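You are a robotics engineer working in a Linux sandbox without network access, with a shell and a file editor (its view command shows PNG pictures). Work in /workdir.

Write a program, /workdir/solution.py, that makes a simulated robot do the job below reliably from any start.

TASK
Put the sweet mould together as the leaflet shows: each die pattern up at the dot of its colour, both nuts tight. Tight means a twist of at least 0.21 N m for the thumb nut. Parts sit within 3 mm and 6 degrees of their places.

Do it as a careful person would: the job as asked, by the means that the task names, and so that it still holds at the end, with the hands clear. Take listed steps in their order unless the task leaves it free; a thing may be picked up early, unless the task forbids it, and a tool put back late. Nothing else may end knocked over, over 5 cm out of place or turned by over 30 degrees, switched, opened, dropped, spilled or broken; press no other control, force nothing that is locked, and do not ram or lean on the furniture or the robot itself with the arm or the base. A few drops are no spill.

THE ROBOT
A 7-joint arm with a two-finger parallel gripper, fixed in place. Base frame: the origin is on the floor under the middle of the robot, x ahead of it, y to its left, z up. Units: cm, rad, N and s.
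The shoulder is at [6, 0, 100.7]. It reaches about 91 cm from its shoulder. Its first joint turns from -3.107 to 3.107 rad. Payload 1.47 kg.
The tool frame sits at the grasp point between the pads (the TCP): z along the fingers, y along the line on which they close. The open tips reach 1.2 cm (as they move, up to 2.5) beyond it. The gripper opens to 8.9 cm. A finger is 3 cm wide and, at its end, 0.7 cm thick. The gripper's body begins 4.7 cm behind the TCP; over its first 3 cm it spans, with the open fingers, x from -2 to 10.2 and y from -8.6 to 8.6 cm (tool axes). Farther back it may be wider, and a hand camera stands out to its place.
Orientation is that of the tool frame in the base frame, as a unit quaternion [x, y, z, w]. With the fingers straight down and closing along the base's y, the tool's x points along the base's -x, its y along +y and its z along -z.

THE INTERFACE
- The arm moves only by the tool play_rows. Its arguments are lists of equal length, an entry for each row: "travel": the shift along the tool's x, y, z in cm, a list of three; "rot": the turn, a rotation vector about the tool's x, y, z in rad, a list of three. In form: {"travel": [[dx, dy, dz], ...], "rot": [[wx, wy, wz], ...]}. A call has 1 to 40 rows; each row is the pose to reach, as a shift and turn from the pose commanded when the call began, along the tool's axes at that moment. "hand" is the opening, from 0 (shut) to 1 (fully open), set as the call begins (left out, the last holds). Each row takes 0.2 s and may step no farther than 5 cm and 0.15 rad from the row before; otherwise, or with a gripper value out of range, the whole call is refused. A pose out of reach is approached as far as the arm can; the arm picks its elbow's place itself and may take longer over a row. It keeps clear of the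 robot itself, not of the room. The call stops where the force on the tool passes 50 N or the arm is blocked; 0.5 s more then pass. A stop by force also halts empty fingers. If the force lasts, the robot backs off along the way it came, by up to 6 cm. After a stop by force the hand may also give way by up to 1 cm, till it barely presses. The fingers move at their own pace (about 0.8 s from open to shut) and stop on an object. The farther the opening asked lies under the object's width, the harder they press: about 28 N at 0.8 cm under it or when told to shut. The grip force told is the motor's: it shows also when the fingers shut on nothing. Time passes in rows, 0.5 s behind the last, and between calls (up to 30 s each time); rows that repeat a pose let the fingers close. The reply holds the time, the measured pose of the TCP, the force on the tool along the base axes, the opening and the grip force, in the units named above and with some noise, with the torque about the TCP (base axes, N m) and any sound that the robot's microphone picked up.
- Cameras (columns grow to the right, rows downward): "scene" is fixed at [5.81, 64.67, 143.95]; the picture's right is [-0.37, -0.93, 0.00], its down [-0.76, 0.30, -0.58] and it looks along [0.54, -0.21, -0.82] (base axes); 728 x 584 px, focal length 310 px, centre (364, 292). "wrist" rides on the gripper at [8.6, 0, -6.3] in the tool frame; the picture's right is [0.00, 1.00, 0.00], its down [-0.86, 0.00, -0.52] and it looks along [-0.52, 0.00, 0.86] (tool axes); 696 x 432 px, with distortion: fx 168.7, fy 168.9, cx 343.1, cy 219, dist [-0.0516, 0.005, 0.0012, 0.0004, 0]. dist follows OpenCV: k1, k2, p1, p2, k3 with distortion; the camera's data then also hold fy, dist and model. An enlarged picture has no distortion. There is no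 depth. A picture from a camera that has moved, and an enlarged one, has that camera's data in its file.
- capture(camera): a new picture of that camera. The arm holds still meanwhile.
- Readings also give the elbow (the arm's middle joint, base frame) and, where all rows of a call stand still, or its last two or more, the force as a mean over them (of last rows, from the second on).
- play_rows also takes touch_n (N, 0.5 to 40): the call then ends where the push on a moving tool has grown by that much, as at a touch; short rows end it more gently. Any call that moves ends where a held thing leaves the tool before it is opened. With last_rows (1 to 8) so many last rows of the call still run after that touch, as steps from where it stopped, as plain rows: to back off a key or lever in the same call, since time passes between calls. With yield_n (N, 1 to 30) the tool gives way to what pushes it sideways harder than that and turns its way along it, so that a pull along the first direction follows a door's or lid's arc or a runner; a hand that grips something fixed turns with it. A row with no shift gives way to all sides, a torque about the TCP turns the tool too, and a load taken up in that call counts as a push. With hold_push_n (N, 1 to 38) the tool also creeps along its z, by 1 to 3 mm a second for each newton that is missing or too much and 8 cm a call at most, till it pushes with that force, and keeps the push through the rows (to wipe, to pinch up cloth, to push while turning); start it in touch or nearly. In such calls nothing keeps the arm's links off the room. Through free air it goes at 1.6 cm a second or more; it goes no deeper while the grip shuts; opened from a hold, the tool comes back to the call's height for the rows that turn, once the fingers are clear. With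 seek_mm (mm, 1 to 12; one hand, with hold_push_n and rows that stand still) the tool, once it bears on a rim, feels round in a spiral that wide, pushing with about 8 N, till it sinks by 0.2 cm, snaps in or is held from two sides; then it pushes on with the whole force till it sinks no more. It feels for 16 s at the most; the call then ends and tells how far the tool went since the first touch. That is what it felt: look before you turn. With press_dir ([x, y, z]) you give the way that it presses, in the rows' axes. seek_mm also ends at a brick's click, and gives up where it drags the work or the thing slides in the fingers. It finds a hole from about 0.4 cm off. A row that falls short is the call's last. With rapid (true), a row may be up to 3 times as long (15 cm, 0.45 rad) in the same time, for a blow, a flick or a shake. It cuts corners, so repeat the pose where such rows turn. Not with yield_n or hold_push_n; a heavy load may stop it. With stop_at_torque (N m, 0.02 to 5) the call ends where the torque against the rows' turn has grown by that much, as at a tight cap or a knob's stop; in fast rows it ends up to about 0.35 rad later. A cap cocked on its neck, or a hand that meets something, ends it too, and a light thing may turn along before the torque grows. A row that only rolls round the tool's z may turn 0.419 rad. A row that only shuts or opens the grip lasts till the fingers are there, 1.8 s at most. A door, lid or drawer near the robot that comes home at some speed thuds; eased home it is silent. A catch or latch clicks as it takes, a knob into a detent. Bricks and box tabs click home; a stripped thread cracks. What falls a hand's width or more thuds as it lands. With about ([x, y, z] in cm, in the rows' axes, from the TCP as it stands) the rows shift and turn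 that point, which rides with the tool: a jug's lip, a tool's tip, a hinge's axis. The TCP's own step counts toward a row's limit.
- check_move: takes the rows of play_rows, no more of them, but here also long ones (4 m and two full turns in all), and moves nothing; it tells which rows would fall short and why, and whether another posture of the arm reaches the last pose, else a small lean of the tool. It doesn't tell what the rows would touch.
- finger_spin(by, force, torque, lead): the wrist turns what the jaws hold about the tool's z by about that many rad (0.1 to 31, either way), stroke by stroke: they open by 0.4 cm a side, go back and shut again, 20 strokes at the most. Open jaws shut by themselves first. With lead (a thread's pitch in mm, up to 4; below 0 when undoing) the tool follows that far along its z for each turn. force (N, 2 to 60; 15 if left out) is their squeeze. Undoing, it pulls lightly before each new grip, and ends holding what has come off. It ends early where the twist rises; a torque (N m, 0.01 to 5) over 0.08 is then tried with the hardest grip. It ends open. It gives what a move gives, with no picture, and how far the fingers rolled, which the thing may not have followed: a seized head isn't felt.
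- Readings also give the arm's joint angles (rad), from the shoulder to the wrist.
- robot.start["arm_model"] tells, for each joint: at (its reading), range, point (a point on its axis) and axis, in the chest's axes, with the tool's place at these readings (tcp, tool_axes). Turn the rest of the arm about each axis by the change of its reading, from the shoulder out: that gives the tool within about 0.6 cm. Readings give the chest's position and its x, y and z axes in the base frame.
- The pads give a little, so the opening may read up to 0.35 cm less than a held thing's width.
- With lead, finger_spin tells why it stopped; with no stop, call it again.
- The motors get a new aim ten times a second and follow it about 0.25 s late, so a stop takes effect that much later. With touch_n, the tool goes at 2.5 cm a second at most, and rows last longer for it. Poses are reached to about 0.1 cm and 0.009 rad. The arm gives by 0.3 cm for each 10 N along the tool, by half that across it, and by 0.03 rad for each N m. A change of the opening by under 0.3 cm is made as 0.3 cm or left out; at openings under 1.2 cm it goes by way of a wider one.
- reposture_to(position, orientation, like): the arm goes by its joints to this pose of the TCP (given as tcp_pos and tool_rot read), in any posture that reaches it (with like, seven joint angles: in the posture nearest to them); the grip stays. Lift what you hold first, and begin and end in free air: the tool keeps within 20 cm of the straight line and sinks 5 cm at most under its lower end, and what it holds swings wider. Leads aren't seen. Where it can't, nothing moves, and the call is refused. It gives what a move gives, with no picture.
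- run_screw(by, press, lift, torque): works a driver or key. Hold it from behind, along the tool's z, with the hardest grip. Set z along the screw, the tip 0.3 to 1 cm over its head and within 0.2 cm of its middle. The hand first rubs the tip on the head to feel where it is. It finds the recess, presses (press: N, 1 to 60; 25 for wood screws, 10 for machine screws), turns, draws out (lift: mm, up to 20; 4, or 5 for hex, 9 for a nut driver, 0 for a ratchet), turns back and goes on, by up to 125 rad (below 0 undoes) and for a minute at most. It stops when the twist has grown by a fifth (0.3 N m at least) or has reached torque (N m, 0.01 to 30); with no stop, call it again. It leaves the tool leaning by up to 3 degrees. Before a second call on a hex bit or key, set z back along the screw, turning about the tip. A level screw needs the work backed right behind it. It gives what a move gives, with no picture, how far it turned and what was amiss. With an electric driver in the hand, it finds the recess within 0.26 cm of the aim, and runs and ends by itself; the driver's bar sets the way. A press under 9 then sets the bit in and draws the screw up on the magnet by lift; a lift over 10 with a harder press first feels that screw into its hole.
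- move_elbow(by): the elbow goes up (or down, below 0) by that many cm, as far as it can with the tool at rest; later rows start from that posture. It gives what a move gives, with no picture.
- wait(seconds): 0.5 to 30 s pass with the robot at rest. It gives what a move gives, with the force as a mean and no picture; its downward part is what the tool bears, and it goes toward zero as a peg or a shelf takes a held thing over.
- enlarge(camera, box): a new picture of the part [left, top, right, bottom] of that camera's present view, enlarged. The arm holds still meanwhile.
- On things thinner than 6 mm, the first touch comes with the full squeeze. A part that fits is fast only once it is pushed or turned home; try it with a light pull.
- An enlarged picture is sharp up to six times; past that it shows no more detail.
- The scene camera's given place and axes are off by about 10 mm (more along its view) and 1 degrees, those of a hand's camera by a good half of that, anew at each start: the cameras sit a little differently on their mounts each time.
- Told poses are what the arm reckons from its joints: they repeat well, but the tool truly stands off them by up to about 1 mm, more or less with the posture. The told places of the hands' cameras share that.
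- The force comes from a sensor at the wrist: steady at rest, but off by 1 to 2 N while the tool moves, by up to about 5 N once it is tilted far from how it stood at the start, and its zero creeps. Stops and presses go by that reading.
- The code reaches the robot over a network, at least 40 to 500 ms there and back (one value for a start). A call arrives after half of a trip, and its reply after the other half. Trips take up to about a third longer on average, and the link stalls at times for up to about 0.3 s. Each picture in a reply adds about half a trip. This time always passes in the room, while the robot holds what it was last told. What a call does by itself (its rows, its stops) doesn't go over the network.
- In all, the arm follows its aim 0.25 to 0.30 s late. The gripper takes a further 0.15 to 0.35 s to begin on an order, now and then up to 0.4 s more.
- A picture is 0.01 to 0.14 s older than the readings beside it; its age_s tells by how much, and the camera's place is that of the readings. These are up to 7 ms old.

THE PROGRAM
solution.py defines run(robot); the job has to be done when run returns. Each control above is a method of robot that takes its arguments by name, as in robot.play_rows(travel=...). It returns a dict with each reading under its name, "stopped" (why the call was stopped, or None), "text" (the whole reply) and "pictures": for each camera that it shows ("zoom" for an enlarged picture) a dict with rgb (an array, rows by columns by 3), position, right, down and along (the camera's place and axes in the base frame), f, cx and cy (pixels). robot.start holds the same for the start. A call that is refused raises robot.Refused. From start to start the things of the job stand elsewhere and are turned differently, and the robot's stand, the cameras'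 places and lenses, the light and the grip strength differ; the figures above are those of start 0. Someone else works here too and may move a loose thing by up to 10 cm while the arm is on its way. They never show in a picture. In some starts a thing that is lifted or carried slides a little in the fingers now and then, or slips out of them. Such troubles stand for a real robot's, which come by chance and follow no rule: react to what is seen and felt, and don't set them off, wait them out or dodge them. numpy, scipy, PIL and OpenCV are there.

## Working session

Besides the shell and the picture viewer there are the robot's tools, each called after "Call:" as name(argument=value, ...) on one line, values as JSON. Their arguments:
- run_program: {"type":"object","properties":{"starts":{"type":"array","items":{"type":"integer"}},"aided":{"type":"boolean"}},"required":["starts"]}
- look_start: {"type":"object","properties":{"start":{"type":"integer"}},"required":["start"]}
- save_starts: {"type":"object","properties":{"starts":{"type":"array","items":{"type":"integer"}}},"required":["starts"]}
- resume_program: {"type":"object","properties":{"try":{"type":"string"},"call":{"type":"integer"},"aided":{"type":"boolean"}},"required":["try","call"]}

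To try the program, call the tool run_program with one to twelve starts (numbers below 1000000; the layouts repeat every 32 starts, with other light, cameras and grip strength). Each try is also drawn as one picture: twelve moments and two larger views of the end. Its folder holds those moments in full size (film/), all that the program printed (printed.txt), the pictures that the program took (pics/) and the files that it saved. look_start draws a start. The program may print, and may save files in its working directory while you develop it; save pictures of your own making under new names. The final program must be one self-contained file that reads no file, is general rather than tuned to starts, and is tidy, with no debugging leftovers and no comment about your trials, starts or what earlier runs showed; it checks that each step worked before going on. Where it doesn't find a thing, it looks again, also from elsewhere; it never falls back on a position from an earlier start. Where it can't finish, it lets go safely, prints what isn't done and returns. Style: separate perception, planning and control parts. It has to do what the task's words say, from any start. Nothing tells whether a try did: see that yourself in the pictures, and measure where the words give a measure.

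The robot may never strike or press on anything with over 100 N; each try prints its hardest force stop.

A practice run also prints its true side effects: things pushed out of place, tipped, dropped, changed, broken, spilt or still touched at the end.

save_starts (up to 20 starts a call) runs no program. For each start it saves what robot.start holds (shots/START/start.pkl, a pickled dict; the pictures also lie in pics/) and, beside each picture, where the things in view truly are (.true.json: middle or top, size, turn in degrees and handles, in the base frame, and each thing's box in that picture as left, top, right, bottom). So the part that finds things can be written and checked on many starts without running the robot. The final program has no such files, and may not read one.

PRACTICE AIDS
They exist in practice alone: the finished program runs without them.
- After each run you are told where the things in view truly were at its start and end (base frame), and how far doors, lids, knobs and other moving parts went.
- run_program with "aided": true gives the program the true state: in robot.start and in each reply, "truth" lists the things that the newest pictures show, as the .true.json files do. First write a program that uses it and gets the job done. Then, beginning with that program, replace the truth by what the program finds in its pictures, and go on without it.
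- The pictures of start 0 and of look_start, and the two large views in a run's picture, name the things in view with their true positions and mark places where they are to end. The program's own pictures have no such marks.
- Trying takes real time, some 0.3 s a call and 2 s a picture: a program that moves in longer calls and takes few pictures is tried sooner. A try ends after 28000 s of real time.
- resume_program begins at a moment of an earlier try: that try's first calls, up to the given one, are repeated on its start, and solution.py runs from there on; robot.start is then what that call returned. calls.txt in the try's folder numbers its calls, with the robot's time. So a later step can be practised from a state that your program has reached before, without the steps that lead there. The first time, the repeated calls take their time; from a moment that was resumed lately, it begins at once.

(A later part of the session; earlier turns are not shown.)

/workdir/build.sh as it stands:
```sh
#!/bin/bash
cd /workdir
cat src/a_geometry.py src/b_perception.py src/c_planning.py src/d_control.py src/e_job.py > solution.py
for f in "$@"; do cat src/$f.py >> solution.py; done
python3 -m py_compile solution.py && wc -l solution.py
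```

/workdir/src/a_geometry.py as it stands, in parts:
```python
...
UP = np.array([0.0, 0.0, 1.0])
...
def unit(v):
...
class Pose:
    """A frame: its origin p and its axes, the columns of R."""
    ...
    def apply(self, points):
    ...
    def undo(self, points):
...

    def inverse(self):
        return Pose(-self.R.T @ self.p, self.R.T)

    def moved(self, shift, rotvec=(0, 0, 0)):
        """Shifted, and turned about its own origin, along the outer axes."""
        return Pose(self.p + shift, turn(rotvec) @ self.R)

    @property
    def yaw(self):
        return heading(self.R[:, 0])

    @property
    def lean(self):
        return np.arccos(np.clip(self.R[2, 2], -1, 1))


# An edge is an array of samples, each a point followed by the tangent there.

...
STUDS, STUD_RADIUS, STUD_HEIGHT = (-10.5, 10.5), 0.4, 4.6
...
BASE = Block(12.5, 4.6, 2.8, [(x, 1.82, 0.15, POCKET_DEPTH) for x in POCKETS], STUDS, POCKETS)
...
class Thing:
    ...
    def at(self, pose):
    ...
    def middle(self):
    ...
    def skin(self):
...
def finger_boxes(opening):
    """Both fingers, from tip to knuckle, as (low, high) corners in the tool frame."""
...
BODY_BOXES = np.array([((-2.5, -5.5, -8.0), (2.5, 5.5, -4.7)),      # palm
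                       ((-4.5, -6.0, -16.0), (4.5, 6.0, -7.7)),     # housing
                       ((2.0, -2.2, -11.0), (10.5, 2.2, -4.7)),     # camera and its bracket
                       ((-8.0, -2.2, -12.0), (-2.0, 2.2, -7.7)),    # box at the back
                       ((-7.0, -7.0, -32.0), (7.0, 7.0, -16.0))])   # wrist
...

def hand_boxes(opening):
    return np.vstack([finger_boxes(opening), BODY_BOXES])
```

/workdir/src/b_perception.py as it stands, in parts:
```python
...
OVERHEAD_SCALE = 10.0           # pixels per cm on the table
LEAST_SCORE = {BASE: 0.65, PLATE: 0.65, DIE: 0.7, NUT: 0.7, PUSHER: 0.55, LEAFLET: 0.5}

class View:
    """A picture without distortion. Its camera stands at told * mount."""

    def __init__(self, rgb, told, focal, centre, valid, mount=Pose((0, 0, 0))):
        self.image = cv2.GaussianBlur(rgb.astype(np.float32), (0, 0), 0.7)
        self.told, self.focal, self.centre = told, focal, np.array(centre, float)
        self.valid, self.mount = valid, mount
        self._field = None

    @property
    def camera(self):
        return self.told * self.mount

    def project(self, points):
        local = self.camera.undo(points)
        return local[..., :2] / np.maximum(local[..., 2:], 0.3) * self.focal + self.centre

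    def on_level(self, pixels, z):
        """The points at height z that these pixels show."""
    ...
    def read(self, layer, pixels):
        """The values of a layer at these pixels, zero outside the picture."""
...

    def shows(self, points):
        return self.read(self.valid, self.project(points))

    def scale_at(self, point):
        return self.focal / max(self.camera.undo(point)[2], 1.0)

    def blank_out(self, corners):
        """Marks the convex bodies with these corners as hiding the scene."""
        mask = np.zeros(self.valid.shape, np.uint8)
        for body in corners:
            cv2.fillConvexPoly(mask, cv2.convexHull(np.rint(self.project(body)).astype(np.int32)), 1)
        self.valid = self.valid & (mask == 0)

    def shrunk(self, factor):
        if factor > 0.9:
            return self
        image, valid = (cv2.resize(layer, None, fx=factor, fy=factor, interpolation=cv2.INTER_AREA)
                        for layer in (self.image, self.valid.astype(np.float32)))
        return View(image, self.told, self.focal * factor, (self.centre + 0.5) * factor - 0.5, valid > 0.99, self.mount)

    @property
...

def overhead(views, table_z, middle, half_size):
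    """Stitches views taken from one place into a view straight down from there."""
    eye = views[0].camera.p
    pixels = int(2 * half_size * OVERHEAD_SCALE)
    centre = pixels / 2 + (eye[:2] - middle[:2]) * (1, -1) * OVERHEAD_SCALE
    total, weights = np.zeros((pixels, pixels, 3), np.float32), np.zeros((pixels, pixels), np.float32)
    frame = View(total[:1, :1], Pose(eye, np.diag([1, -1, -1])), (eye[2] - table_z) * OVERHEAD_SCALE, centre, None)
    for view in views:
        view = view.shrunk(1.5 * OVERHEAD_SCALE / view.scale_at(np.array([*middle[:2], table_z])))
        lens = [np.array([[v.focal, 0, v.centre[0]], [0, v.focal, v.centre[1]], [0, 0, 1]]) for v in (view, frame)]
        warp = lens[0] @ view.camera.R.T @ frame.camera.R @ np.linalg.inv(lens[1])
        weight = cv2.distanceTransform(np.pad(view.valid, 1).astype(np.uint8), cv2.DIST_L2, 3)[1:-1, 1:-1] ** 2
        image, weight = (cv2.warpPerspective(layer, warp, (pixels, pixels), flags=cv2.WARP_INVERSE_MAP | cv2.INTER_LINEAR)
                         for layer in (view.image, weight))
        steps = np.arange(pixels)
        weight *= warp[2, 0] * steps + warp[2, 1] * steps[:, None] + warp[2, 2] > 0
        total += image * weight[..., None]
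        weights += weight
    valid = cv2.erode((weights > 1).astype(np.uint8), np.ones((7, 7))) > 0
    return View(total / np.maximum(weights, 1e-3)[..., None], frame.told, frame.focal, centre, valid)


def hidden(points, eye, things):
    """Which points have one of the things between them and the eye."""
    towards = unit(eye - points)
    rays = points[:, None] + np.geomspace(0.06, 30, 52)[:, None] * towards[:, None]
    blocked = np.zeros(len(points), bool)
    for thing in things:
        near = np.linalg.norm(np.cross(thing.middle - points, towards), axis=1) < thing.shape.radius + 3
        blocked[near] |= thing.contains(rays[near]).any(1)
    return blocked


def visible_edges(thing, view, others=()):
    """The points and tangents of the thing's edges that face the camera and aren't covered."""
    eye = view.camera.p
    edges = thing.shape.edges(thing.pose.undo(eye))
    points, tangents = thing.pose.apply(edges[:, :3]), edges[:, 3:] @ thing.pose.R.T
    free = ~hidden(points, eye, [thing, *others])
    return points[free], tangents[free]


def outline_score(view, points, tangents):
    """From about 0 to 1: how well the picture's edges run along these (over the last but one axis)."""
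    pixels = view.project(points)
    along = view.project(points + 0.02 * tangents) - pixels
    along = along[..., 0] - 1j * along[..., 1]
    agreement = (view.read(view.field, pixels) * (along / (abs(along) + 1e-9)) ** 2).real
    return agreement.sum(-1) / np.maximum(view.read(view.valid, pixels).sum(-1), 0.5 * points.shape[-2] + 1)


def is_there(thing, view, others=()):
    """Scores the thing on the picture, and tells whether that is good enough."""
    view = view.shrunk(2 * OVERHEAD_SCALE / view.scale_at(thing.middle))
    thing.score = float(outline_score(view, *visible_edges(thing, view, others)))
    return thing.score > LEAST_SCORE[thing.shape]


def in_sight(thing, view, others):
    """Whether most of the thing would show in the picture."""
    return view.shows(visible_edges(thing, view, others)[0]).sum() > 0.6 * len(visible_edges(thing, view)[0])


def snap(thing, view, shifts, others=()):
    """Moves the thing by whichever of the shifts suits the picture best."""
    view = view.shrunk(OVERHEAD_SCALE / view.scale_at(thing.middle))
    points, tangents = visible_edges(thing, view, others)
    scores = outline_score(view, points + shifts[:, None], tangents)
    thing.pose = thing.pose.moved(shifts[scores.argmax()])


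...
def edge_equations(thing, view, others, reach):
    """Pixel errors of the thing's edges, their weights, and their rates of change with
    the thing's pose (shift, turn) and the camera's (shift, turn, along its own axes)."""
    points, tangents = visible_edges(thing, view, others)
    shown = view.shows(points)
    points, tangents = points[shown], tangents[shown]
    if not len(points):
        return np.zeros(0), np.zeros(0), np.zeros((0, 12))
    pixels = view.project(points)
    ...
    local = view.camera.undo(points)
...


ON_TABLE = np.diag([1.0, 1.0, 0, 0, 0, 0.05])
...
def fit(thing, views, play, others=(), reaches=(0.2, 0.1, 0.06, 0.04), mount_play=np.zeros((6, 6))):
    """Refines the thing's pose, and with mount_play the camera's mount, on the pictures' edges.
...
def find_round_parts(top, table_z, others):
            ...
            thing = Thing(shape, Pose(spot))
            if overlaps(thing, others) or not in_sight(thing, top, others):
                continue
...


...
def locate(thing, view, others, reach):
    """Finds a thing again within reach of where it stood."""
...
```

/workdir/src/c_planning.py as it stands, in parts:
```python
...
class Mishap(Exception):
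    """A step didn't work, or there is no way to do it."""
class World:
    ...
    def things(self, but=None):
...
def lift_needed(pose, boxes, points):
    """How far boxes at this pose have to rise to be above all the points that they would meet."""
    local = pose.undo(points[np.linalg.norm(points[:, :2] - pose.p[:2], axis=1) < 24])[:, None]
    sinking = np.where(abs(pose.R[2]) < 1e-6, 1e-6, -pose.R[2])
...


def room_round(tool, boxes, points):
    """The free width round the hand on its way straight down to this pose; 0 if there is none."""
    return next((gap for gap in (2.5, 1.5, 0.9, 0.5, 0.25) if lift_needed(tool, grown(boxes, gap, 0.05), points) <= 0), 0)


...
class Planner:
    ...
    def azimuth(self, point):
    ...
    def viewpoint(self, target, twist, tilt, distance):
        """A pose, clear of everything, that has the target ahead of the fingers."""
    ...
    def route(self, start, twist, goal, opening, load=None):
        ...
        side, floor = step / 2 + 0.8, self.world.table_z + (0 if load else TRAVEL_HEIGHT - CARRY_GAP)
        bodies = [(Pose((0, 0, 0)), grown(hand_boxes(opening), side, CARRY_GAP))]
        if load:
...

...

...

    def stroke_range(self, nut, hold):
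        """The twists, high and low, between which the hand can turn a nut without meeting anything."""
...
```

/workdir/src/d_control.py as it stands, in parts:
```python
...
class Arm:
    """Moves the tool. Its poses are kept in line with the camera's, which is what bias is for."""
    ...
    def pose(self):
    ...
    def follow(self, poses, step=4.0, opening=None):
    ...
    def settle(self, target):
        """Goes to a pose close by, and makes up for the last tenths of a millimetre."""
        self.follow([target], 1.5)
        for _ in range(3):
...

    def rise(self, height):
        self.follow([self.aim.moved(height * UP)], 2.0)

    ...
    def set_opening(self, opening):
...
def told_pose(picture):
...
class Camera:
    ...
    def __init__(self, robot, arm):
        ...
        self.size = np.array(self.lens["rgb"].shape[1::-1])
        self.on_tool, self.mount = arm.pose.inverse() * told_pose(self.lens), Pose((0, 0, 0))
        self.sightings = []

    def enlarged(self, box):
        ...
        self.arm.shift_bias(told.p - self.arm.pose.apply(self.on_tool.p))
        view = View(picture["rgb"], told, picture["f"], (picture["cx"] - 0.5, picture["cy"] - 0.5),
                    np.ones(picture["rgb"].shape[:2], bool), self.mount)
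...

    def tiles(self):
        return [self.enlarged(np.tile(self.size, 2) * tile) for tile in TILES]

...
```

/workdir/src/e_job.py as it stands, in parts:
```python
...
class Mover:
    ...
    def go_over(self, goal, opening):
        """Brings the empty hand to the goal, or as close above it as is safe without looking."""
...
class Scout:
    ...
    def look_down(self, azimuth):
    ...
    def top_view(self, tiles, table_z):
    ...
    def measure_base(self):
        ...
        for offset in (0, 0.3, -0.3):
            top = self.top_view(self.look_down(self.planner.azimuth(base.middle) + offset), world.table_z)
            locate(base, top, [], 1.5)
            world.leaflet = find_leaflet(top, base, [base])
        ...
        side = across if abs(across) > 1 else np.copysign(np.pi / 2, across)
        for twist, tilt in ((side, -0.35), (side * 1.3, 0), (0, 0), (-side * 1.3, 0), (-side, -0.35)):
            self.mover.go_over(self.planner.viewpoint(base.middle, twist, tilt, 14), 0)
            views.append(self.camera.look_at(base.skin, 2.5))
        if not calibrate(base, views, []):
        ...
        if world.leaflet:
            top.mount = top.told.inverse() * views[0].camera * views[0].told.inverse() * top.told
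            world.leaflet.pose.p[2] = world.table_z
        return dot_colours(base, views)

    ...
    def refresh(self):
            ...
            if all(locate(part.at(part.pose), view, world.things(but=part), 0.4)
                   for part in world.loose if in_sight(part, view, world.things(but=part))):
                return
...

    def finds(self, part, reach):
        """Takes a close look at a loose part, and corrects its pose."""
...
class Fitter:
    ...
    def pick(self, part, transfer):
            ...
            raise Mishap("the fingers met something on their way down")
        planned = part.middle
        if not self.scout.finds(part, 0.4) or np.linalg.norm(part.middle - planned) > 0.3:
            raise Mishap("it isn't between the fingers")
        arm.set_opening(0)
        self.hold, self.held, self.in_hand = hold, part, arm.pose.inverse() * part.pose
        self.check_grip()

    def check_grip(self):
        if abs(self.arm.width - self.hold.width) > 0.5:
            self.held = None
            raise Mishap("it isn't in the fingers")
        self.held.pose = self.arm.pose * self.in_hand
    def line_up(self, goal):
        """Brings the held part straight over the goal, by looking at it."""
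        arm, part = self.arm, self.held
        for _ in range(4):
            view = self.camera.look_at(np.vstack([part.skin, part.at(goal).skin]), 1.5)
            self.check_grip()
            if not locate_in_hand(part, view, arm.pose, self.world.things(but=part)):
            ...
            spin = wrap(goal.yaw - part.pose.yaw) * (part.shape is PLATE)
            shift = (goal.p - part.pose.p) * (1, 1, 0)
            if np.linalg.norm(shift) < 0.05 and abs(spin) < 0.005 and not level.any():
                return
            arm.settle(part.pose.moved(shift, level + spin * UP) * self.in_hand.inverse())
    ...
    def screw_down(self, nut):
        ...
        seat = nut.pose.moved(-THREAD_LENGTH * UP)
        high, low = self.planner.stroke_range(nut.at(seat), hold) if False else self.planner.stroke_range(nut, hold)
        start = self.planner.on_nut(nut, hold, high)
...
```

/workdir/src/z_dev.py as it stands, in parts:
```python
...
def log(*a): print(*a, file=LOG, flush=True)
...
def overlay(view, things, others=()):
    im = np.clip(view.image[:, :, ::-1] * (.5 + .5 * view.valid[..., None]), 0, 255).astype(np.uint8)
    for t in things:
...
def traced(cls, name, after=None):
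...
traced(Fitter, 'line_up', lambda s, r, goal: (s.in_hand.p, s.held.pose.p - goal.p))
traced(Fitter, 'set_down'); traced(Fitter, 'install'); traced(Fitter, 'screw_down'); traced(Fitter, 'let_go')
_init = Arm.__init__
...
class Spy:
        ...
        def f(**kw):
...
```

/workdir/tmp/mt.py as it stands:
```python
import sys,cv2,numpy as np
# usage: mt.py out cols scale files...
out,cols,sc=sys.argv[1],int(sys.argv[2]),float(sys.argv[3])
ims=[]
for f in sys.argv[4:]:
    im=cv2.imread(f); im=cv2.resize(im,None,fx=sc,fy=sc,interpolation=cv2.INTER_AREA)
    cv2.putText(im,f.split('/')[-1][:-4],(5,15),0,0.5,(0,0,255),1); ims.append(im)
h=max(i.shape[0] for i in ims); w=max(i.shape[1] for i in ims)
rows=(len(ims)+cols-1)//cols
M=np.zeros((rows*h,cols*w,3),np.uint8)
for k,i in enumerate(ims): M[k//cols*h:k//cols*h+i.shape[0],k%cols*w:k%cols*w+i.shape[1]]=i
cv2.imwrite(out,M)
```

View /workdir/tmp/a.png

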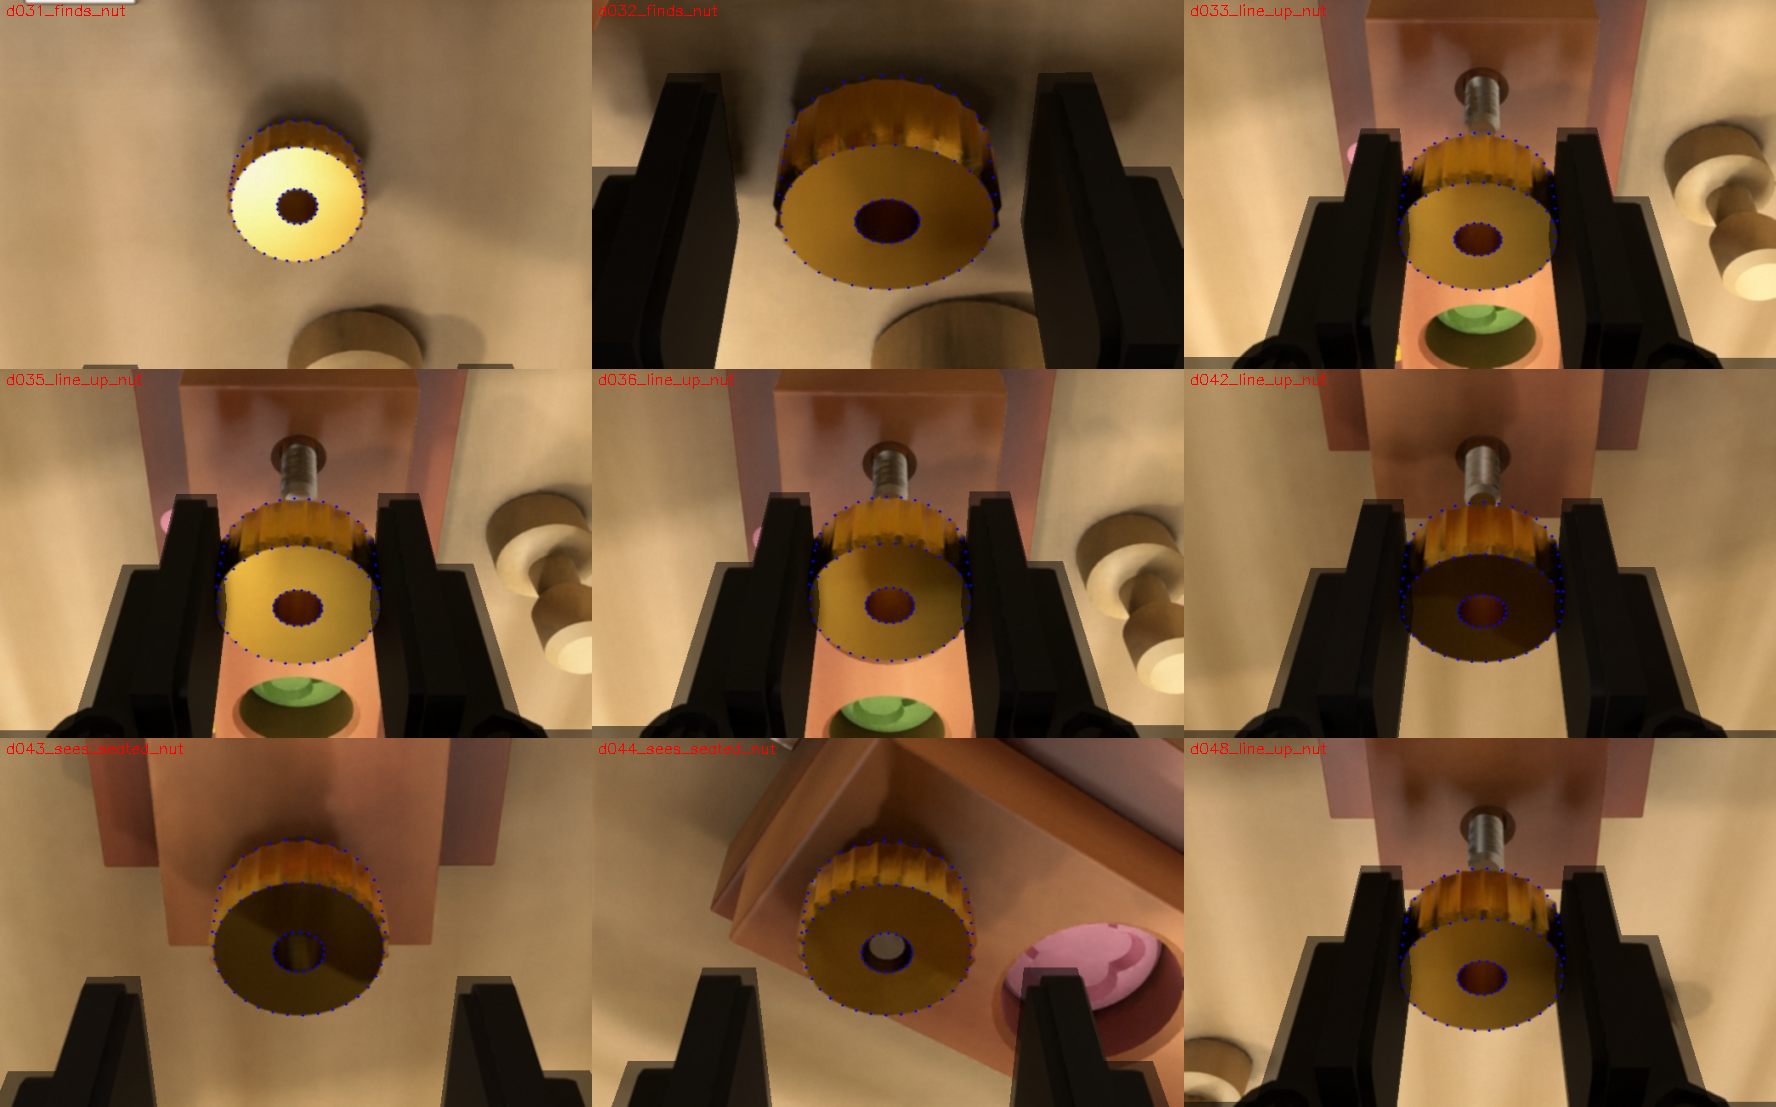

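```bash
cd /workdir; python3 - <<'E'
def sub(f,*pairs):
    s=open(f).read()
    for a,b in zip(pairs[::2],pairs[1::2]):
        assert s.count(a)==1,(f,a,s.count(a))
        s=s.replace(a,b)
    open(f,'w').write(s)
open('tmp/ed.py','w').write('''def sub(f,*pairs):
    s=open(f).read()
    for a,b in zip(pairs[::2],pairs[1::2]):
        assert s.count(a)==1,(f,a,s.count(a))
        s=s.replace(a,b)
    open(f,'w').write(s)
def cut(f,a,b,new):
    s=open(f).read(); assert s.count(a)==1,(f,a,s.count(a)); i=s.index(a); j=s.index(b,i) if b else len(s)
    open(f,'w').write(s[:i]+new+s[j:])
G,P,L,C,J,D=['src/'+x+'.py' for x in 'a_geometry b_perception c_planning d_control e_job z_dev'.split()]
''')
exec(open('tmp/ed.py').read())
sub(G,'''def hand_boxes(opening):
    return np.vstack([finger_boxes(opening), BODY_BOXES])
''','''def hand_boxes(opening):
    return np.vstack([finger_boxes(opening), BODY_BOXES])


def last_exits(points, directions, boxes):
    """For lines through the points: how far along each leaves the last of the boxes; -inf if it meets none."""
    directions = np.where(abs(directions) < 1e-6, 1e-6, directions)[..., None, :]
    low, high = ((boxes[:, side] - points[:, None]) / directions for side in (0, 1))
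    enters, leaves = np.minimum(low, high).max(2), np.maximum(low, high).min(2)
    return np.where(enters < leaves, leaves, -np.inf).max(1)
''')
cut(L,'    local = pose.undo(points[np.linalg','\n\n\ndef room_round','''    near = points[np.linalg.norm(points[:, :2] - pose.p[:2], axis=1) < 24]
    return last_exits(pose.undo(near), -pose.R[2], boxes).max(initial=-np.inf)''')
cut(P,'class View:','    @property\n    def camera','''class View:
    """A picture without distortion. Its camera stands at told * mount; the fingers at tool are in front of it."""

    def __init__(self, rgb, told, mount, focal, centre, tool, opening, valid=None):
        self.image = cv2.GaussianBlur(rgb.astype(np.float32), (0, 0), 0.7)
        self.told, self.mount, self.focal, self.centre = told, mount, focal, np.array(centre, float)
        self.tool, self.opening = tool, opening
        self.valid = np.ones(rgb.shape[:2], bool) if valid is None else valid
        self._field = None

''')
cut(P,'    def shows(self, points):','    def scale_at','''    def shows(self, points):
        """Which points are in the picture and not behind the fingers."""
        local, eye = self.tool.undo(points), self.tool.undo(self.camera.p)
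        free = last_exits(local, unit(eye - local), np.vstack([finger_boxes(self.opening), BODY_BOXES[:1]])) < 0.1
        return free & self.read(self.valid, self.project(points))

''')
cut(P,'    def blank_out','    def shrunk','')
sub(P,'''        return View(image, self.told, self.focal * factor, (self.centre + 0.5) * factor - 0.5, valid > 0.99, self.mount)
''','''        return View(image, self.told, self.mount, self.focal * factor, (self.centre + 0.5) * factor - 0.5,
                    self.tool, self.opening, valid > 0.99)
''')
cut(P,'def overhead(','def hidden','''def overhead(views, table_z, middle, half_size):
    """Stitches views taken from one place into a view straight down from there."""
    camera = Pose(views[0].camera.p, np.diag([1, -1, -1]))
    pixels, focal = int(2 * half_size * OVERHEAD_SCALE), (camera.p[2] - table_z) * OVERHEAD_SCALE
    centre = pixels / 2 + (camera.p[:2] - middle[:2]) * (1, -1) * OVERHEAD_SCALE
    total, weights = np.zeros((pixels, pixels, 3), np.float32), np.zeros((pixels, pixels), np.float32)
    for view in views:
        view = view.shrunk(1.5 * OVERHEAD_SCALE / view.scale_at(np.array([*middle[:2], table_z])))
        lens = [np.array([[f, 0, x], [0, f, y], [0, 0, 1]]) for f, (x, y) in ((view.focal, view.centre), (focal, centre))]
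        warp = lens[0] @ view.camera.R.T @ camera.R @ np.linalg.inv(lens[1])
        weight = cv2.distanceTransform(np.pad(view.valid, 1).astype(np.uint8), cv2.DIST_L2, 3)[1:-1, 1:-1] ** 2
        image, weight = (cv2.warpPerspective(layer, warp, (pixels, pixels), flags=cv2.WARP_INVERSE_MAP | cv2.INTER_LINEAR)
                         for layer in (view.image, weight))
        steps = np.arange(pixels)
        weight *= warp[2, 0] * steps + warp[2, 1] * steps[:, None] + warp[2, 2] > 0
        total += image * weight[..., None]
        weights += weight
    valid = cv2.erode((weights > 1).astype(np.uint8), np.ones((7, 7))) > 0
    return View(total / np.maximum(weights, 1e-3)[..., None], camera, ORIGIN, focal, centre, view.tool, view.opening, valid)


''')
cut(P,'def visible_edges','def outline_score','''def facing_edges(thing, eye):
    """The points and tangents of the edges that the thing turns to the eye."""
    edges = thing.shape.edges(thing.pose.undo(eye))
    points, tangents = thing.pose.apply(edges[:, :3]), edges[:, 3:] @ thing.pose.R.T
    facing = ~hidden(points, eye, [thing])
    return points[facing], tangents[facing]


def visible_edges(thing, view, others=()):
    points, tangents = facing_edges(thing, view.camera.p)
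    free = view.shows(points) & ~hidden(points, view.camera.p, others)
    return points[free], tangents[free]


def share_in_sight(thing, view, others):
    return len(visible_edges(thing, view, others)[0]) / len(facing_edges(thing, view.camera.p)[0])


''')
cut(P,'def in_sight','def snap','')
sub(P,'''    return thing.score > LEAST_SCORE[thing.shape]
''','''    return thing.score > LEAST_SCORE[thing.shape] and share_in_sight(thing, view, others) > 0.3
''','''    shown = view.shows(points)
    points, tangents = points[shown], tangents[shown]
''','','not in_sight(thing, top, others)','share_in_sight(thing, top, others) < 0.6')
sub(G,'''# An edge is an array''','''ORIGIN = Pose((0, 0, 0))


# An edge is an array''')
sub(L,'bodies = [(Pose((0, 0, 0)),','bodies = [(ORIGIN,')
cut(C,'        view = View(picture["rgb"]','    def tiles','''        return View(picture["rgb"], told, self.mount, picture["f"], (picture["cx"] - 0.5, picture["cy"] - 0.5),
                    self.arm.pose, self.arm.width)

''')
sub(C,'told_pose(self.lens), Pose((0, 0, 0))','told_pose(self.lens), ORIGIN')
cut(C,'        self.follow([target], 1.5)','    def rise','''        self.follow([target, target], 1.5)
        for _ in range(5):
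            error = self.pose.p - target.p
            if np.linalg.norm(error[:2]) < 0.035:
                break
            self.follow(2 * [self.aim.moved(-0.6 * error * (1, 1, 0))])

''')
sub(J,'in_sight(part, view, world.things(but=part))):','share_in_sight(part, view, world.things(but=part)) > 0.6):',
'''        for twist, tilt in ((side, -0.35), (side * 1.3, 0), (0, 0), (-side * 1.3, 0), (-side, -0.35)):
            self.mover.go_over(self.planner.viewpoint(base.middle, twist, tilt, 14), 0)
''','''        near, far = sorted(base.pose.apply([(x, 0, BASE.height) for x in STUDS]), key=lambda stud: side * self.planner.azimuth(stud))
        for target, twist, tilt in ((base.middle, side, -0.35), (near, side, 0), (base.middle, 0, 0),
                                    (far, -side, 0), (base.middle, -side, -0.35)):
            self.mover.go_over(self.planner.viewpoint(target, twist, tilt, 14), 0)
''','''            top.mount = top.told.inverse() * views[0].camera * views[0].told.inverse() * top.told
            world.leaflet.pose.p[2] = world.table_z
''','''            for tile in tiles:
                tile.mount = self.camera.mount
            world.leaflet.pose.p[2] = world.table_z
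            fit(world.leaflet, tiles, ON_TABLE, [base], (0.7, 0.4, 0.2))
''','''            top = self.top_view(self.look_down(self.planner.azimuth(base.middle) + offset), world.table_z)
            locate(base''','''            tiles = self.look_down(self.planner.azimuth(base.middle) + offset)
            top = self.top_view(tiles, world.table_z)
            locate(base''',
'''        planned = part.middle
        if not self.scout.finds(part, 0.4) or np.linalg.norm(part.middle - planned) > 0.3:
            raise Mishap("it isn't between the fingers")
        arm.set_opening(0)
        self.hold, self.held, self.in_hand = hold, part, arm.pose.inverse() * part.pose
        self.check_grip()
''','''        arm.set_opening(0)
        planned = part.middle
        if (abs(arm.width - hold.width) > 0.5 or not self.scout.finds(part, 0.5)
                or np.linalg.norm(part.middle - planned) > 0.45):
            arm.set_opening(hold.opening)
            raise Mishap("the fingers didn't get hold of it")
        self.hold, self.held, self.in_hand = hold, part, arm.pose.inverse() * part.pose
''','''        arm, part = self.arm, self.held
        for _ in range(4):
''','''        arm, part = self.arm, self.held
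        entry = max(0, lift_needed(goal, part.shape.box, self.world.skin(but=part)))
        for _ in range(4):
''','''            shift = (goal.p - part.pose.p) * (1, 1, 0)
            if np.linalg.norm(shift) < 0.05 and abs(spin) < 0.005 and not level.any():
''','''            shift = goal.p + (entry + 0.4) * UP - part.pose.p
            if np.linalg.norm(shift * (1, 1, 0.25)) < 0.06 and abs(spin) < 0.006 and not level.any():
''',"self.planner.stroke_range(nut.at(seat), hold) if False else ","")
sub(D,"traced(Fitter, 'set_down')","""_settle = Arm.settle
def settle(self, target):
    errs = []; f = Arm.follow
    def g(s, *a, **k): f(s, *a, **k); errs.append('%.2f' % np.linalg.norm((s.pose.p - target.p)[:2]))
    Arm.follow = g
    try: _settle(self, target)
    finally: Arm.follow = f
    log('  settle', *errs)
Arm.settle = settle
_lih = locate_in_hand
def locate_in_hand(part, view, tool, others):
    before = tool.inverse() * part.pose; ok = _lih(part, view, tool, others); after = tool.inverse() * part.pose
    log('  inhand change', after.p - before.p, Rotation.from_matrix(after.R @ before.R.T).as_rotvec())
    return ok
traced(Fitter, 'set_down')""","(.5 + .5 * view.valid[..., None])","1.2")
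E
./build.sh z_dev
```

```text
1370 solution.py
```

Call:
run_program(starts=[0,3,6,8], aided=true)

```text
start 0: the program ran to its end; ended at 319 s after 206 calls; force stops 0; side effects: none; picture: runs/014_start0/film.png
truly, at the start (base frame, cm): pink die middle [15.1, 68.2, 75.4], turned 107.0 degrees; green die middle [19.3, 60.4, 75.4], turned 157.0 degrees; yellow die middle [27.2, 77.0, 75.4], turned 145.0 degrees; mould plate middle [50.9, 53.1, 75.5], turned -45.0 degrees; wooden pusher middle [28.9, 42.5, 76.8], turned 39.0 degrees; wooden pusher middle [46.5, 30.4, 76.8], turned 79.0 degrees; wooden pusher middle [62.0, 21.6, 76.8], turned 124.0 degrees; thumb nut middle [50.5, 36.0, 74.9], turned -123.0 degrees; thumb nut middle [54.9, 26.7, 74.9], turned 144.0 degrees
truly, at the end (base frame, cm): pink die middle [38.3, 55.3, 77.0], turned 77.0 degrees; green die middle [42.2, 51.4, 77.0], turned 127.0 degrees; yellow die middle [46.1, 47.6, 77.0], turned 114.0 degrees; mould plate middle [50.9, 53.1, 75.5], turned -45.0 degrees; wooden pusher middle [28.9, 42.5, 76.8], turned 39.0 degrees; wooden pusher middle [46.5, 30.4, 76.8], turned 79.0 degrees; wooden pusher middle [62.0, 21.6, 76.8], turned 124.0 degrees; thumb nut middle [50.5, 36.0, 74.9], turned -123.0 degrees; thumb nut middle [54.9, 26.7, 74.9], turned 144.0 degrees
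die: the arm was stopped: stopped in row 11: the held thing left the tool; the commanded pose is now the measured one
plate: the hand can't get at it
plate: the hand can't get at it
plate: the hand can't get at it
plate: the hand can't get at it
plate: the hand can't get at it
plate: the hand can't get at it
not done: the plate couldn't be fitted

start 3: the program ran to its end; ended at 232 s after 158 calls; force stops 0; side effects: none; picture: runs/014_start3/film.png
truly, at the start (base frame, cm): pink die middle [4.3, 61.2, 75.4], turned 90.0 degrees; green die middle [10.2, 57.4, 75.4], turned -159.0 degrees; yellow die middle [20.7, 73.9, 75.4], turned -4.0 degrees; mould plate middle [16.2, 41.2, 75.5], turned -43.0 degrees; wooden pusher middle [35.2, 58.9, 76.8], turned 28.0 degrees; wooden pusher middle [46.6, 45.5, 76.8], turned 118.0 degrees; wooden pusher middle [45.5, 28.6, 76.8], turned -130.0 degrees; thumb nut middle [30.8, 30.1, 74.9], turned 42.0 degrees; thumb nut middle [33.7, 24.4, 74.9], turned 161.0 degrees; mould leaflet middle [50.9, 66.1, 87.3], turned -49.0 degrees
truly, at the end (base frame, cm): pink die middle [39.2, 36.8, 75.4], turned 134.0 degrees; green die middle [10.2, 57.4, 75.4], turned -159.0 degrees; yellow die middle [20.7, 73.9, 75.4], turned -4.0 degrees; mould plate middle [16.2, 41.2, 75.5], turned -43.0 degrees; wooden pusher middle [35.2, 58.9, 76.8], turned 28.0 degrees; wooden pusher middle [46.6, 45.5, 76.8], turned 118.0 degrees; wooden pusher middle [45.5, 28.6, 76.8], turned -130.0 degrees; thumb nut middle [30.8, 30.1, 74.9], turned 42.0 degrees; thumb nut middle [33.7, 24.4, 74.9], turned 161.0 degrees; mould leaflet middle [50.9, 66.1, 87.3], turned -49.0 degrees
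die: the fingers didn't get hold of it
die: it can't be made out in the fingers
die: the fingers didn't get hold of it
die: the fingers didn't get hold of it
die: the fingers didn't get hold of it
die: it can't be made out in the fingers
not done: the die couldn't be fitted

start 6: the program ran to its end; ended at 259 s after 182 calls; force stops 0; side effects: none; picture: runs/014_start6/film.png
truly, at the start (base frame, cm): pink die middle [36.6, 40.3, 75.4], turned 139.0 degrees; green die middle [41.9, 14.9, 75.4], turned -99.0 degrees; yellow die middle [47.4, 30.7, 75.4], turned 104.0 degrees; mould plate middle [62.1, 14.6, 75.5], turned 91.0 degrees; wooden pusher middle [57.7, -19.3, 76.8], turned 117.0 degrees; wooden pusher middle [49.7, -8.5, 76.8], turned 63.0 degrees; wooden pusher middle [39.9, -15.7, 76.8], turned -108.0 degrees; thumb nut middle [38.3, -6.2, 74.9], turned -111.0 degrees; thumb nut middle [40.0, -28.9, 74.9], turned 55.0 degrees
truly, at the end (base frame, cm): pink die middle [51.2, 17.0, 77.0], turned 100.0 degrees; green die middle [41.9, 14.5, 75.4], turned -101.0 degrees; yellow die middle [47.4, 30.7, 75.4], turned 104.0 degrees; mould plate middle [62.1, 14.6, 75.5], turned 91.0 degrees; wooden pusher middle [57.7, -19.3, 76.8], turned 117.0 degrees; wooden pusher middle [49.7, -8.5, 76.8], turned 63.0 degrees; wooden pusher middle [39.9, -15.7, 76.8], turned -108.0 degrees; thumb nut middle [38.3, -6.2, 74.9], turned -111.0 degrees; thumb nut middle [40.0, -28.9, 74.9], turned 55.0 degrees; mould leaflet middle [79.4, 9.0, 87.3], turned -92.0 degrees
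die: the fingers didn't get hold of it
die: the fingers didn't get hold of it
die: the fingers didn't get hold of it
die: the fingers didn't get hold of it
die: the fingers didn't get hold of it
die: the fingers didn't get hold of it
not done: the die couldn't be fitted

start 8: the program ran to its end; ended at 949 s after 664 calls; force stops 0; side effects: none; picture: runs/014_start8/film.png
truly, at the start (base frame, cm): pink die middle [12.7, 55.5, 75.4], turned 28.0 degrees; green die middle [20.8, 47.4, 75.4], turned -45.0 degrees; yellow die middle [27.3, 67.2, 75.4], turned 42.0 degrees; mould plate middle [34.3, 38.2, 75.5], turned -43.0 degrees; wooden pusher middle [43.5, 58.1, 76.8], turned -35.0 degrees; wooden pusher middle [56.5, 23.1, 76.8], turned -7.0 degrees; wooden pusher middle [54.2, 44.6, 76.8], turned -121.0 degrees; thumb nut middle [36.9, 25.6, 74.9], turned 90.0 degrees; thumb nut middle [47.6, 27.7, 74.9], turned 31.0 degrees
truly, at the end (base frame, cm): mould plate middle [38.6, 47.9, 78.3], turned -45.0 degrees; wooden pusher middle [34.8, 51.8, 81.1], turned -35.0 degrees; wooden pusher middle [42.6, 44.0, 81.1], turned 23.0 degrees; wooden pusher middle [38.7, 47.9, 81.1], turned -106.0 degrees; thumb nut middle [31.3, 55.3, 80.7], turned 105.0 degrees; thumb nut middle [46.1, 40.4, 80.7], turned 60.0 degrees
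plate: the fingers met something on their way down
twists [0.11 0.1  0.12 0.07 0.1  0.15 0.23 0.33 0.27 0.22 0.14 0.18]
thumb nut: it can't be made out in the fingers
thumb nut: it can't be made out in the fingers
twists [0.13 0.16 0.13 0.02 0.1  0.2  0.27 0.28 0.32 0.25 0.22 0.18]
done
```

```bash
cd /workdir; for s in 0 3 6 8; do echo == $s; grep -E "measure_base cpu|NO |MISHAP|inhand" runs/014_start$s/log.txt | cut -c1-250 | head -24; done; grep -h settle runs/014_start8/log.txt | head -40 | tr '\n' ';'
```

```text
== 0
  measure_base cpu 4.0 (('pink', 'green', 'yellow'), array([42.283, 51.383, 73.961]), np.float64(-0.7825058338233744), array([ 0.501, -0.462,  0.607]), array([-0.006,  0.01 ,  0.003]), array([ 8.56 ,  0.018, -6.368]), (array([47.64 , 63.635, 73.961])
  inhand change [-0.008  0.016  0.009] [-0.002  0.001  0.   ]
  inhand change [ 0.004  0.006 -0.014] [-0.001 -0.002  0.   ]
  inhand change [0.044 0.035 0.005] [-0.004  0.004  0.   ]
  inhand change [-0.013  0.001 -0.01 ] [-0.003 -0.002  0.   ]
  inhand change [-0.047  0.014  0.086] [-0.006  0.    -0.003]
  inhand change [ 0.003  0.013 -0.001] [-0.003  0.    -0.001]
  inhand change [0.015 0.015 0.015] [-0.002  0.001 -0.001]
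  inhand change [ 0.02  -0.005  0.025] [-0.002  0.002 -0.   ]
  inhand change [-0.014  0.024 -0.015] [-0.002 -0.002 -0.   ]
install MISHAP the plate couldn't be fitted
== 3
  measure_base cpu 4.5 (('pink', 'green', 'yellow'), array([28.247, 51.444, 73.967]), np.float64(-0.7856555404186687), array([0.681, 0.174, 0.853]), array([ 0.01 , -0.001, -0.008]), array([ 8.596,  0.003, -6.292]), (array([44.029, 60.012, 73.967]), 0
pick MISHAP the fingers didn't get hold of it
  see d011_line_up_die.jpg NO 0.63 [24.445 55.432 84.164] lean 0.003 truth-err [0.15 0.13 0.06] tilt 0
  inhand change [ 0.011 -0.024 -0.044] [ 0.003 -0.002  0.   ]
line_up MISHAP it can't be made out in the fingers
set_down MISHAP it can't be made out in the fingers
  see d013_finds_die.jpg NO 0.70 [39.531 36.715 75.367] lean 0.000 truth-err [ 0.23  0.02 -0.03] tilt 0
pick MISHAP the fingers didn't get hold of it
  see d015_finds_die.jpg NO 0.70 [39.525 36.732 75.367] lean 0.000 truth-err [ 0.13  0.03 -0.03] tilt 0
pick MISHAP the fingers didn't get hold of it
  see d017_finds_die.jpg NO 0.67 [39.55  36.733 75.367] lean 0.000 truth-err [ 0.15  0.03 -0.03] tilt 0
pick MISHAP the fingers didn't get hold of it
  see d020_line_up_die.jpg NO 0.68 [24.352 55.506 79.551] lean 0.004 truth-err [0.15 0.11 0.05] tilt 0
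  inhand change [ 0.018  0.006 -0.045] [ 0.001 -0.004  0.   ]
line_up MISHAP it can't be made out in the fingers
set_down MISHAP it can't be made out in the fingers
install MISHAP the die couldn't be fitted
== 6
  measure_base cpu 3.7 (('pink', 'green', 'yellow'), array([51.376, 11.295, 73.946]), np.float64(-1.5698972164063465), array([ 0.372, -0.125,  0.574]), array([-0.003,  0.002, -0.004]), array([ 8.638,  0.021, -6.347]), (array([70.239,  9.041, 73.946])
  inhand change [ 0.043 -0.013  0.028] [0.002 0.007 0.   ]
  inhand change [ 0.009 -0.013 -0.013] [ 0.001 -0.001 -0.   ]
  inhand change [-0.003 -0.003 -0.002] [ 0.001 -0.     0.   ]
  see d015_finds_die.jpg NO 0.67 [42.074 14.68  75.346] lean 0.000 truth-err [ 0.17 -0.12 -0.05] tilt 0
pick MISHAP the fingers didn't get hold of it
  see d017_finds_die.jpg NO 0.66 [42.058 14.641 75.346] lean 0.000 truth-err [ 0.16 -0.16 -0.05] tilt 0
pick MISHAP the fingers didn't get hold of it
  see d019_finds_die.jpg NO 0.67 [42.124 14.635 75.346] lean 0.000 truth-err [ 0.22 -0.17 -0.05] tilt 0
pick MISHAP the fingers didn't get hold of it
  see d021_finds_die.jpg NO 0.69 [42.103 14.528 75.346] lean 0.000 truth-err [ 0.2  -0.17 -0.05] tilt 0
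pick MISHAP the fingers didn't get hold of it
  see d023_finds_die.jpg NO 0.68 [42.09  14.492 75.346] lean 0.000 truth-err [ 0.19 -0.11 -0.05] tilt 0
pick MISHAP the fingers didn't get hold of it
  see d025_finds_die.jpg NO 0.69 [42.07  14.39  75.346] lean 0.000 truth-err [ 0.17 -0.11 -0.05] tilt 0
pick MISHAP the fingers didn't get hold of it
install MISHAP the die couldn't be fitted
== 8
  measure_base cpu 4.0 (('pink', 'green', 'yellow'), array([38.715, 47.933, 73.963]), np.float64(-0.7830180740822692), array([-0.281,  0.565,  0.482]), array([-0.001,  0.006, -0.008]), array([ 8.625,  0.001, -6.345]), (array([48.85 , 63.098, 73.963])
  inhand change [ 0.051 -0.02   0.259] [ 0.     0.004 -0.   ]
  inhand change [ 0.001  0.001 -0.019] [ 0.    -0.003 -0.   ]
  inhand change [ 0.024 -0.012 -0.06 ] [ 0.001 -0.001 -0.   ]
  inhand change [-0.003  0.015 -0.015] [-0.    -0.003  0.   ]
  inhand change [ 0.033  0.018 -0.014] [-0.002  0.002  0.   ]
  inhand change [ 0.018 -0.017 -0.011] [ 0.001 -0.001 -0.   ]
  inhand change [-0.002 -0.011  0.002] [ 0.001  0.    -0.   ]
pick MISHAP the fingers met something on their way down
  inhand change [ 0.     0.035 -0.037] [-0.004  0.    -0.002]
  inhand change [0.013 0.003 0.013] [-0.004  0.001  0.002]
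  inhand change [ 0.003 -0.004 -0.005] [-0.002  0.     0.001]
  inhand change [ 0.     0.005 -0.   ] [-0.002  0.     0.   ]
  inhand change [ 0.123  0.011 -0.06 ] [ 0.002  0.01  -0.   ]
  inhand change [-0.043 -0.019  0.013] [ 0.002 -0.009 -0.   ]
  inhand change [-0.016 -0.     0.012] [ 0.001 -0.002  0.   ]
  inhand change [ 0.067  0.018 -0.036] [ 0.003  0.004 -0.   ]
  see d042_line_up_nut.jpg NO 0.70 [46.181 40.456 82.69 ] lean 0.005 truth-err [ 0.08  0.06 -0.01] tilt 0
  inhand change [-0.024 -0.01  -0.016] [ 0.002 -0.002 -0.   ]
line_up MISHAP it can't be made out in the fingers
set_down MISHAP it can't be made out in the fingers
  inhand change [ 0.068 -0.011 -0.061] [-0.003  0.006  0.   ]
  inhand change [-0.007  0.012  0.001] [-0.001 -0.001  0.   ]
  inhand change [ 0.002 -0.003  0.001] [-0.001  0.     0.   ]
  settle 0.06 0.06 0.06 0.09 0.03;  settle 0.05 0.03;  settle 0.07 0.07 0.08 0.04 0.04 0.11;  settle 0.06 0.04 0.04 0.04 0.04 0.03;  settle 0.15 0.01;  settle 0.04 0.05 0.09 0.06 0.06 0.06;  settle 0.05 0.05 0.05 0.05 0.11 0.07;  settle 0.10 0.11 0.02;  settle 0.10 0.10 0.03;  settle 0.14 0.02;  settle 0.12 0.04 0.02;  settle 0.06 0.04 0.04 0.03;  settle 0.02;  settle 0.09 0.09 0.06 0.05 0.12 0.05;  settle 0.11 0.01;  settle 0.09 0.08 0.07 0.07 0.05 0.08;  settle 0.10 0.10 0.03;  settle 0.08 0.08 0.02;  settle 0.08 0.08 0.00;  settle 0.07 0.07 0.02;  settle 0.14 0.06 0.09 0.04 0.04 0.04;  settle 0.07 0.07 0.04 0.03;  settle 0.07 0.07 0.06 0.06 0.06 0.05;  settle 0.15 0.04 0.05 0.05 0.09 0.10;  settle 0.04 0.04 0.04 0.05 0.05 0.04;  settle 0.03;  settle 0.07 0.07 0.05 0.09 0.08 0.05;  settle 0.09 0.04 0.11 0.01;  settle 0.11 0.02;  settle 0.02;  settle 0.03;  settle 0.06 0.07 0.07 0.11 0.06 0.06;  settle 0.03;  settle 0.07 0.06 0.05 0.05 0.04 0.03;  settle 0.06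 0.06 0.07 0.07 0.05 0.05;  settle 0.07 0.07 0.06 0.06 0.09 0.08;  settle 0.04 0.04 0.04 0.06 0.05 0.05;  settle 0.05 0.05 0.08 0.05 0.04 0.04;  settle 0.07 0.06 0.09 0.10 0.09 0.09;  settle 0.04 0.03;
```

```bash
cd /workdir; python3 tmp/mt.py tmp/a.png 3 0.85 runs/014_start3/d011* runs/014_start3/d012* runs/014_start3/d013* runs/014_start6/d014* runs/014_start6/d015* runs/014_start8/d042*; grep -B8 -A3 "fingers met" runs/014_start8/log.txt | cut -c1-220; grep -A1 "transfer t" runs/014_start0/log.txt | tail -5; grep "measure_base cpu" runs/014_start0/log.txt; grep -B3 -A12 "left the" runs/014_start0/log.txt | cut -c1-220
```

```text
  see d023_sees_seated_die.jpg OK 0.85 [42.632 44.065 77.046] lean 0.000 truth-err [0.03 0.06 0.05] tilt 0
install t 162.2 plate[38.715 47.933 78.263]
transfer t 167.7 plate[34.304 38.26  75.463]
  transfer cpu 1.5 w 5.4 open 6.8 twists 1.46 1.39 reach 24.9
pick t 167.7 plate[34.304 38.26  75.463]
  see d024_finds_plate.jpg OK 0.93 [34.321 38.341 75.463] lean 0.000 truth-err [ 0.02  0.14 -0.04] tilt 0
  settle 0.10 0.11 0.02
  play ['feel_down', 'pick'] t 180.8 [34.413 38.446 78.783] F [-0.3, -0.5, 2.7] Tz -0.02 w 6.79 g 0.4 q7 -1.574 stopped in row 15: the force on the tool changed by as much as was ask []
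pick MISHAP the fingers met something on their way down
let_go t 180.8
survey t 180.8
  survey cpu 5.3 thumb nut[47.7 27.7]:0.94 plate[30.5 43.7]:0.91 thumb nut[37.  25.6]:0.81 pusher[43.5 58.2]:0.72 pusher[54.3 44.7]:0.71 pusher[56.6 23.2]:0.68
transfer t 298.7 plate[51.012 53.15  75.461]
  transfer cpu 1.0 None
--
transfer t 312.8 plate[51.014 53.139 75.461]
  transfer cpu 1.1 None
  measure_base cpu 4.0 (('pink', 'green', 'yellow'), array([42.283, 51.383, 73.961]), np.float64(-0.7825058338233744), array([ 0.501, -0.462,  0.607]), array([-0.006,  0.01 ,  0.003]), array([ 8.56 ,  0.018, -6.368]), (array([47.64 , 63.635, 73.961]), 0.9456052209332245))
  play ['set_opening', 'pick'] t 188.3 [21.712 65.486 77.919] F [0.2, -0.1, 0.1] Tz 0.0 w 3.6 g 28.0 q7 1.543  []
  see d024_finds_die.jpg OK 0.78 [21.721 65.477 75.361] lean 0.000 truth-err [ 0.02 -0.02 -0.04] tilt 0
  pick cpu 0.3 [ 0.025 -0.001  3.943]
  play ['follow', 'carry_over'] t 192.8 [26.095 54.375 80.504] F [0.1, 0.3, -0.2] Tz 0.0 w 2.4 g 0.8 q7 1.555 stopped in row 11: the held thing left the tool; the commanded pose is []
let_go t 192.8
survey t 192.8
  survey cpu 6.3 plate[51.  53.1]:0.94 yellow[24.8 56.9]:0.92 thumb nut[50.6 36. ]:0.89 thumb nut[55.  26.6]:0.88 pusher[62.1 21.6]:0.69 pusher[29.  42.3]:0.68 pusher[46.7 30.4]:0.68
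transfer t 204.5 die[24.801 56.859 75.361]
  transfer cpu 0.6 w 3.6 open 5.0 twists -1.51 -1.65 reach 12.6
pick t 204.5 die[24.801 56.859 75.361]
  see d025_finds_die.jpg OK 0.95 [24.808 56.854 75.361] lean 0.000 truth-err [ 0.11 -0.05 -0.04] tilt 0
  settle 0.02
  play ['feel_down', 'pick'] t 218.5 [24.798 56.834 77.857] F [0.1, 0.2, 0.0] Tz 0.0 w 4.96 g 0.1 q7 1.473  []
  play ['set_opening', 'pick'] t 220.4 [24.808 56.824 77.867] F [0.1, -0.1, 0.1] Tz 0.0 w 3.6 g 28.1 q7 1.473  []
  see d026_finds_die.jpg OK 0.74 [24.827 56.842 75.361] lean 0.000 truth-err [ 0.13 -0.06 -0.04] tilt 0
  pick cpu 0.3 [0.037 0.003 3.936]
```

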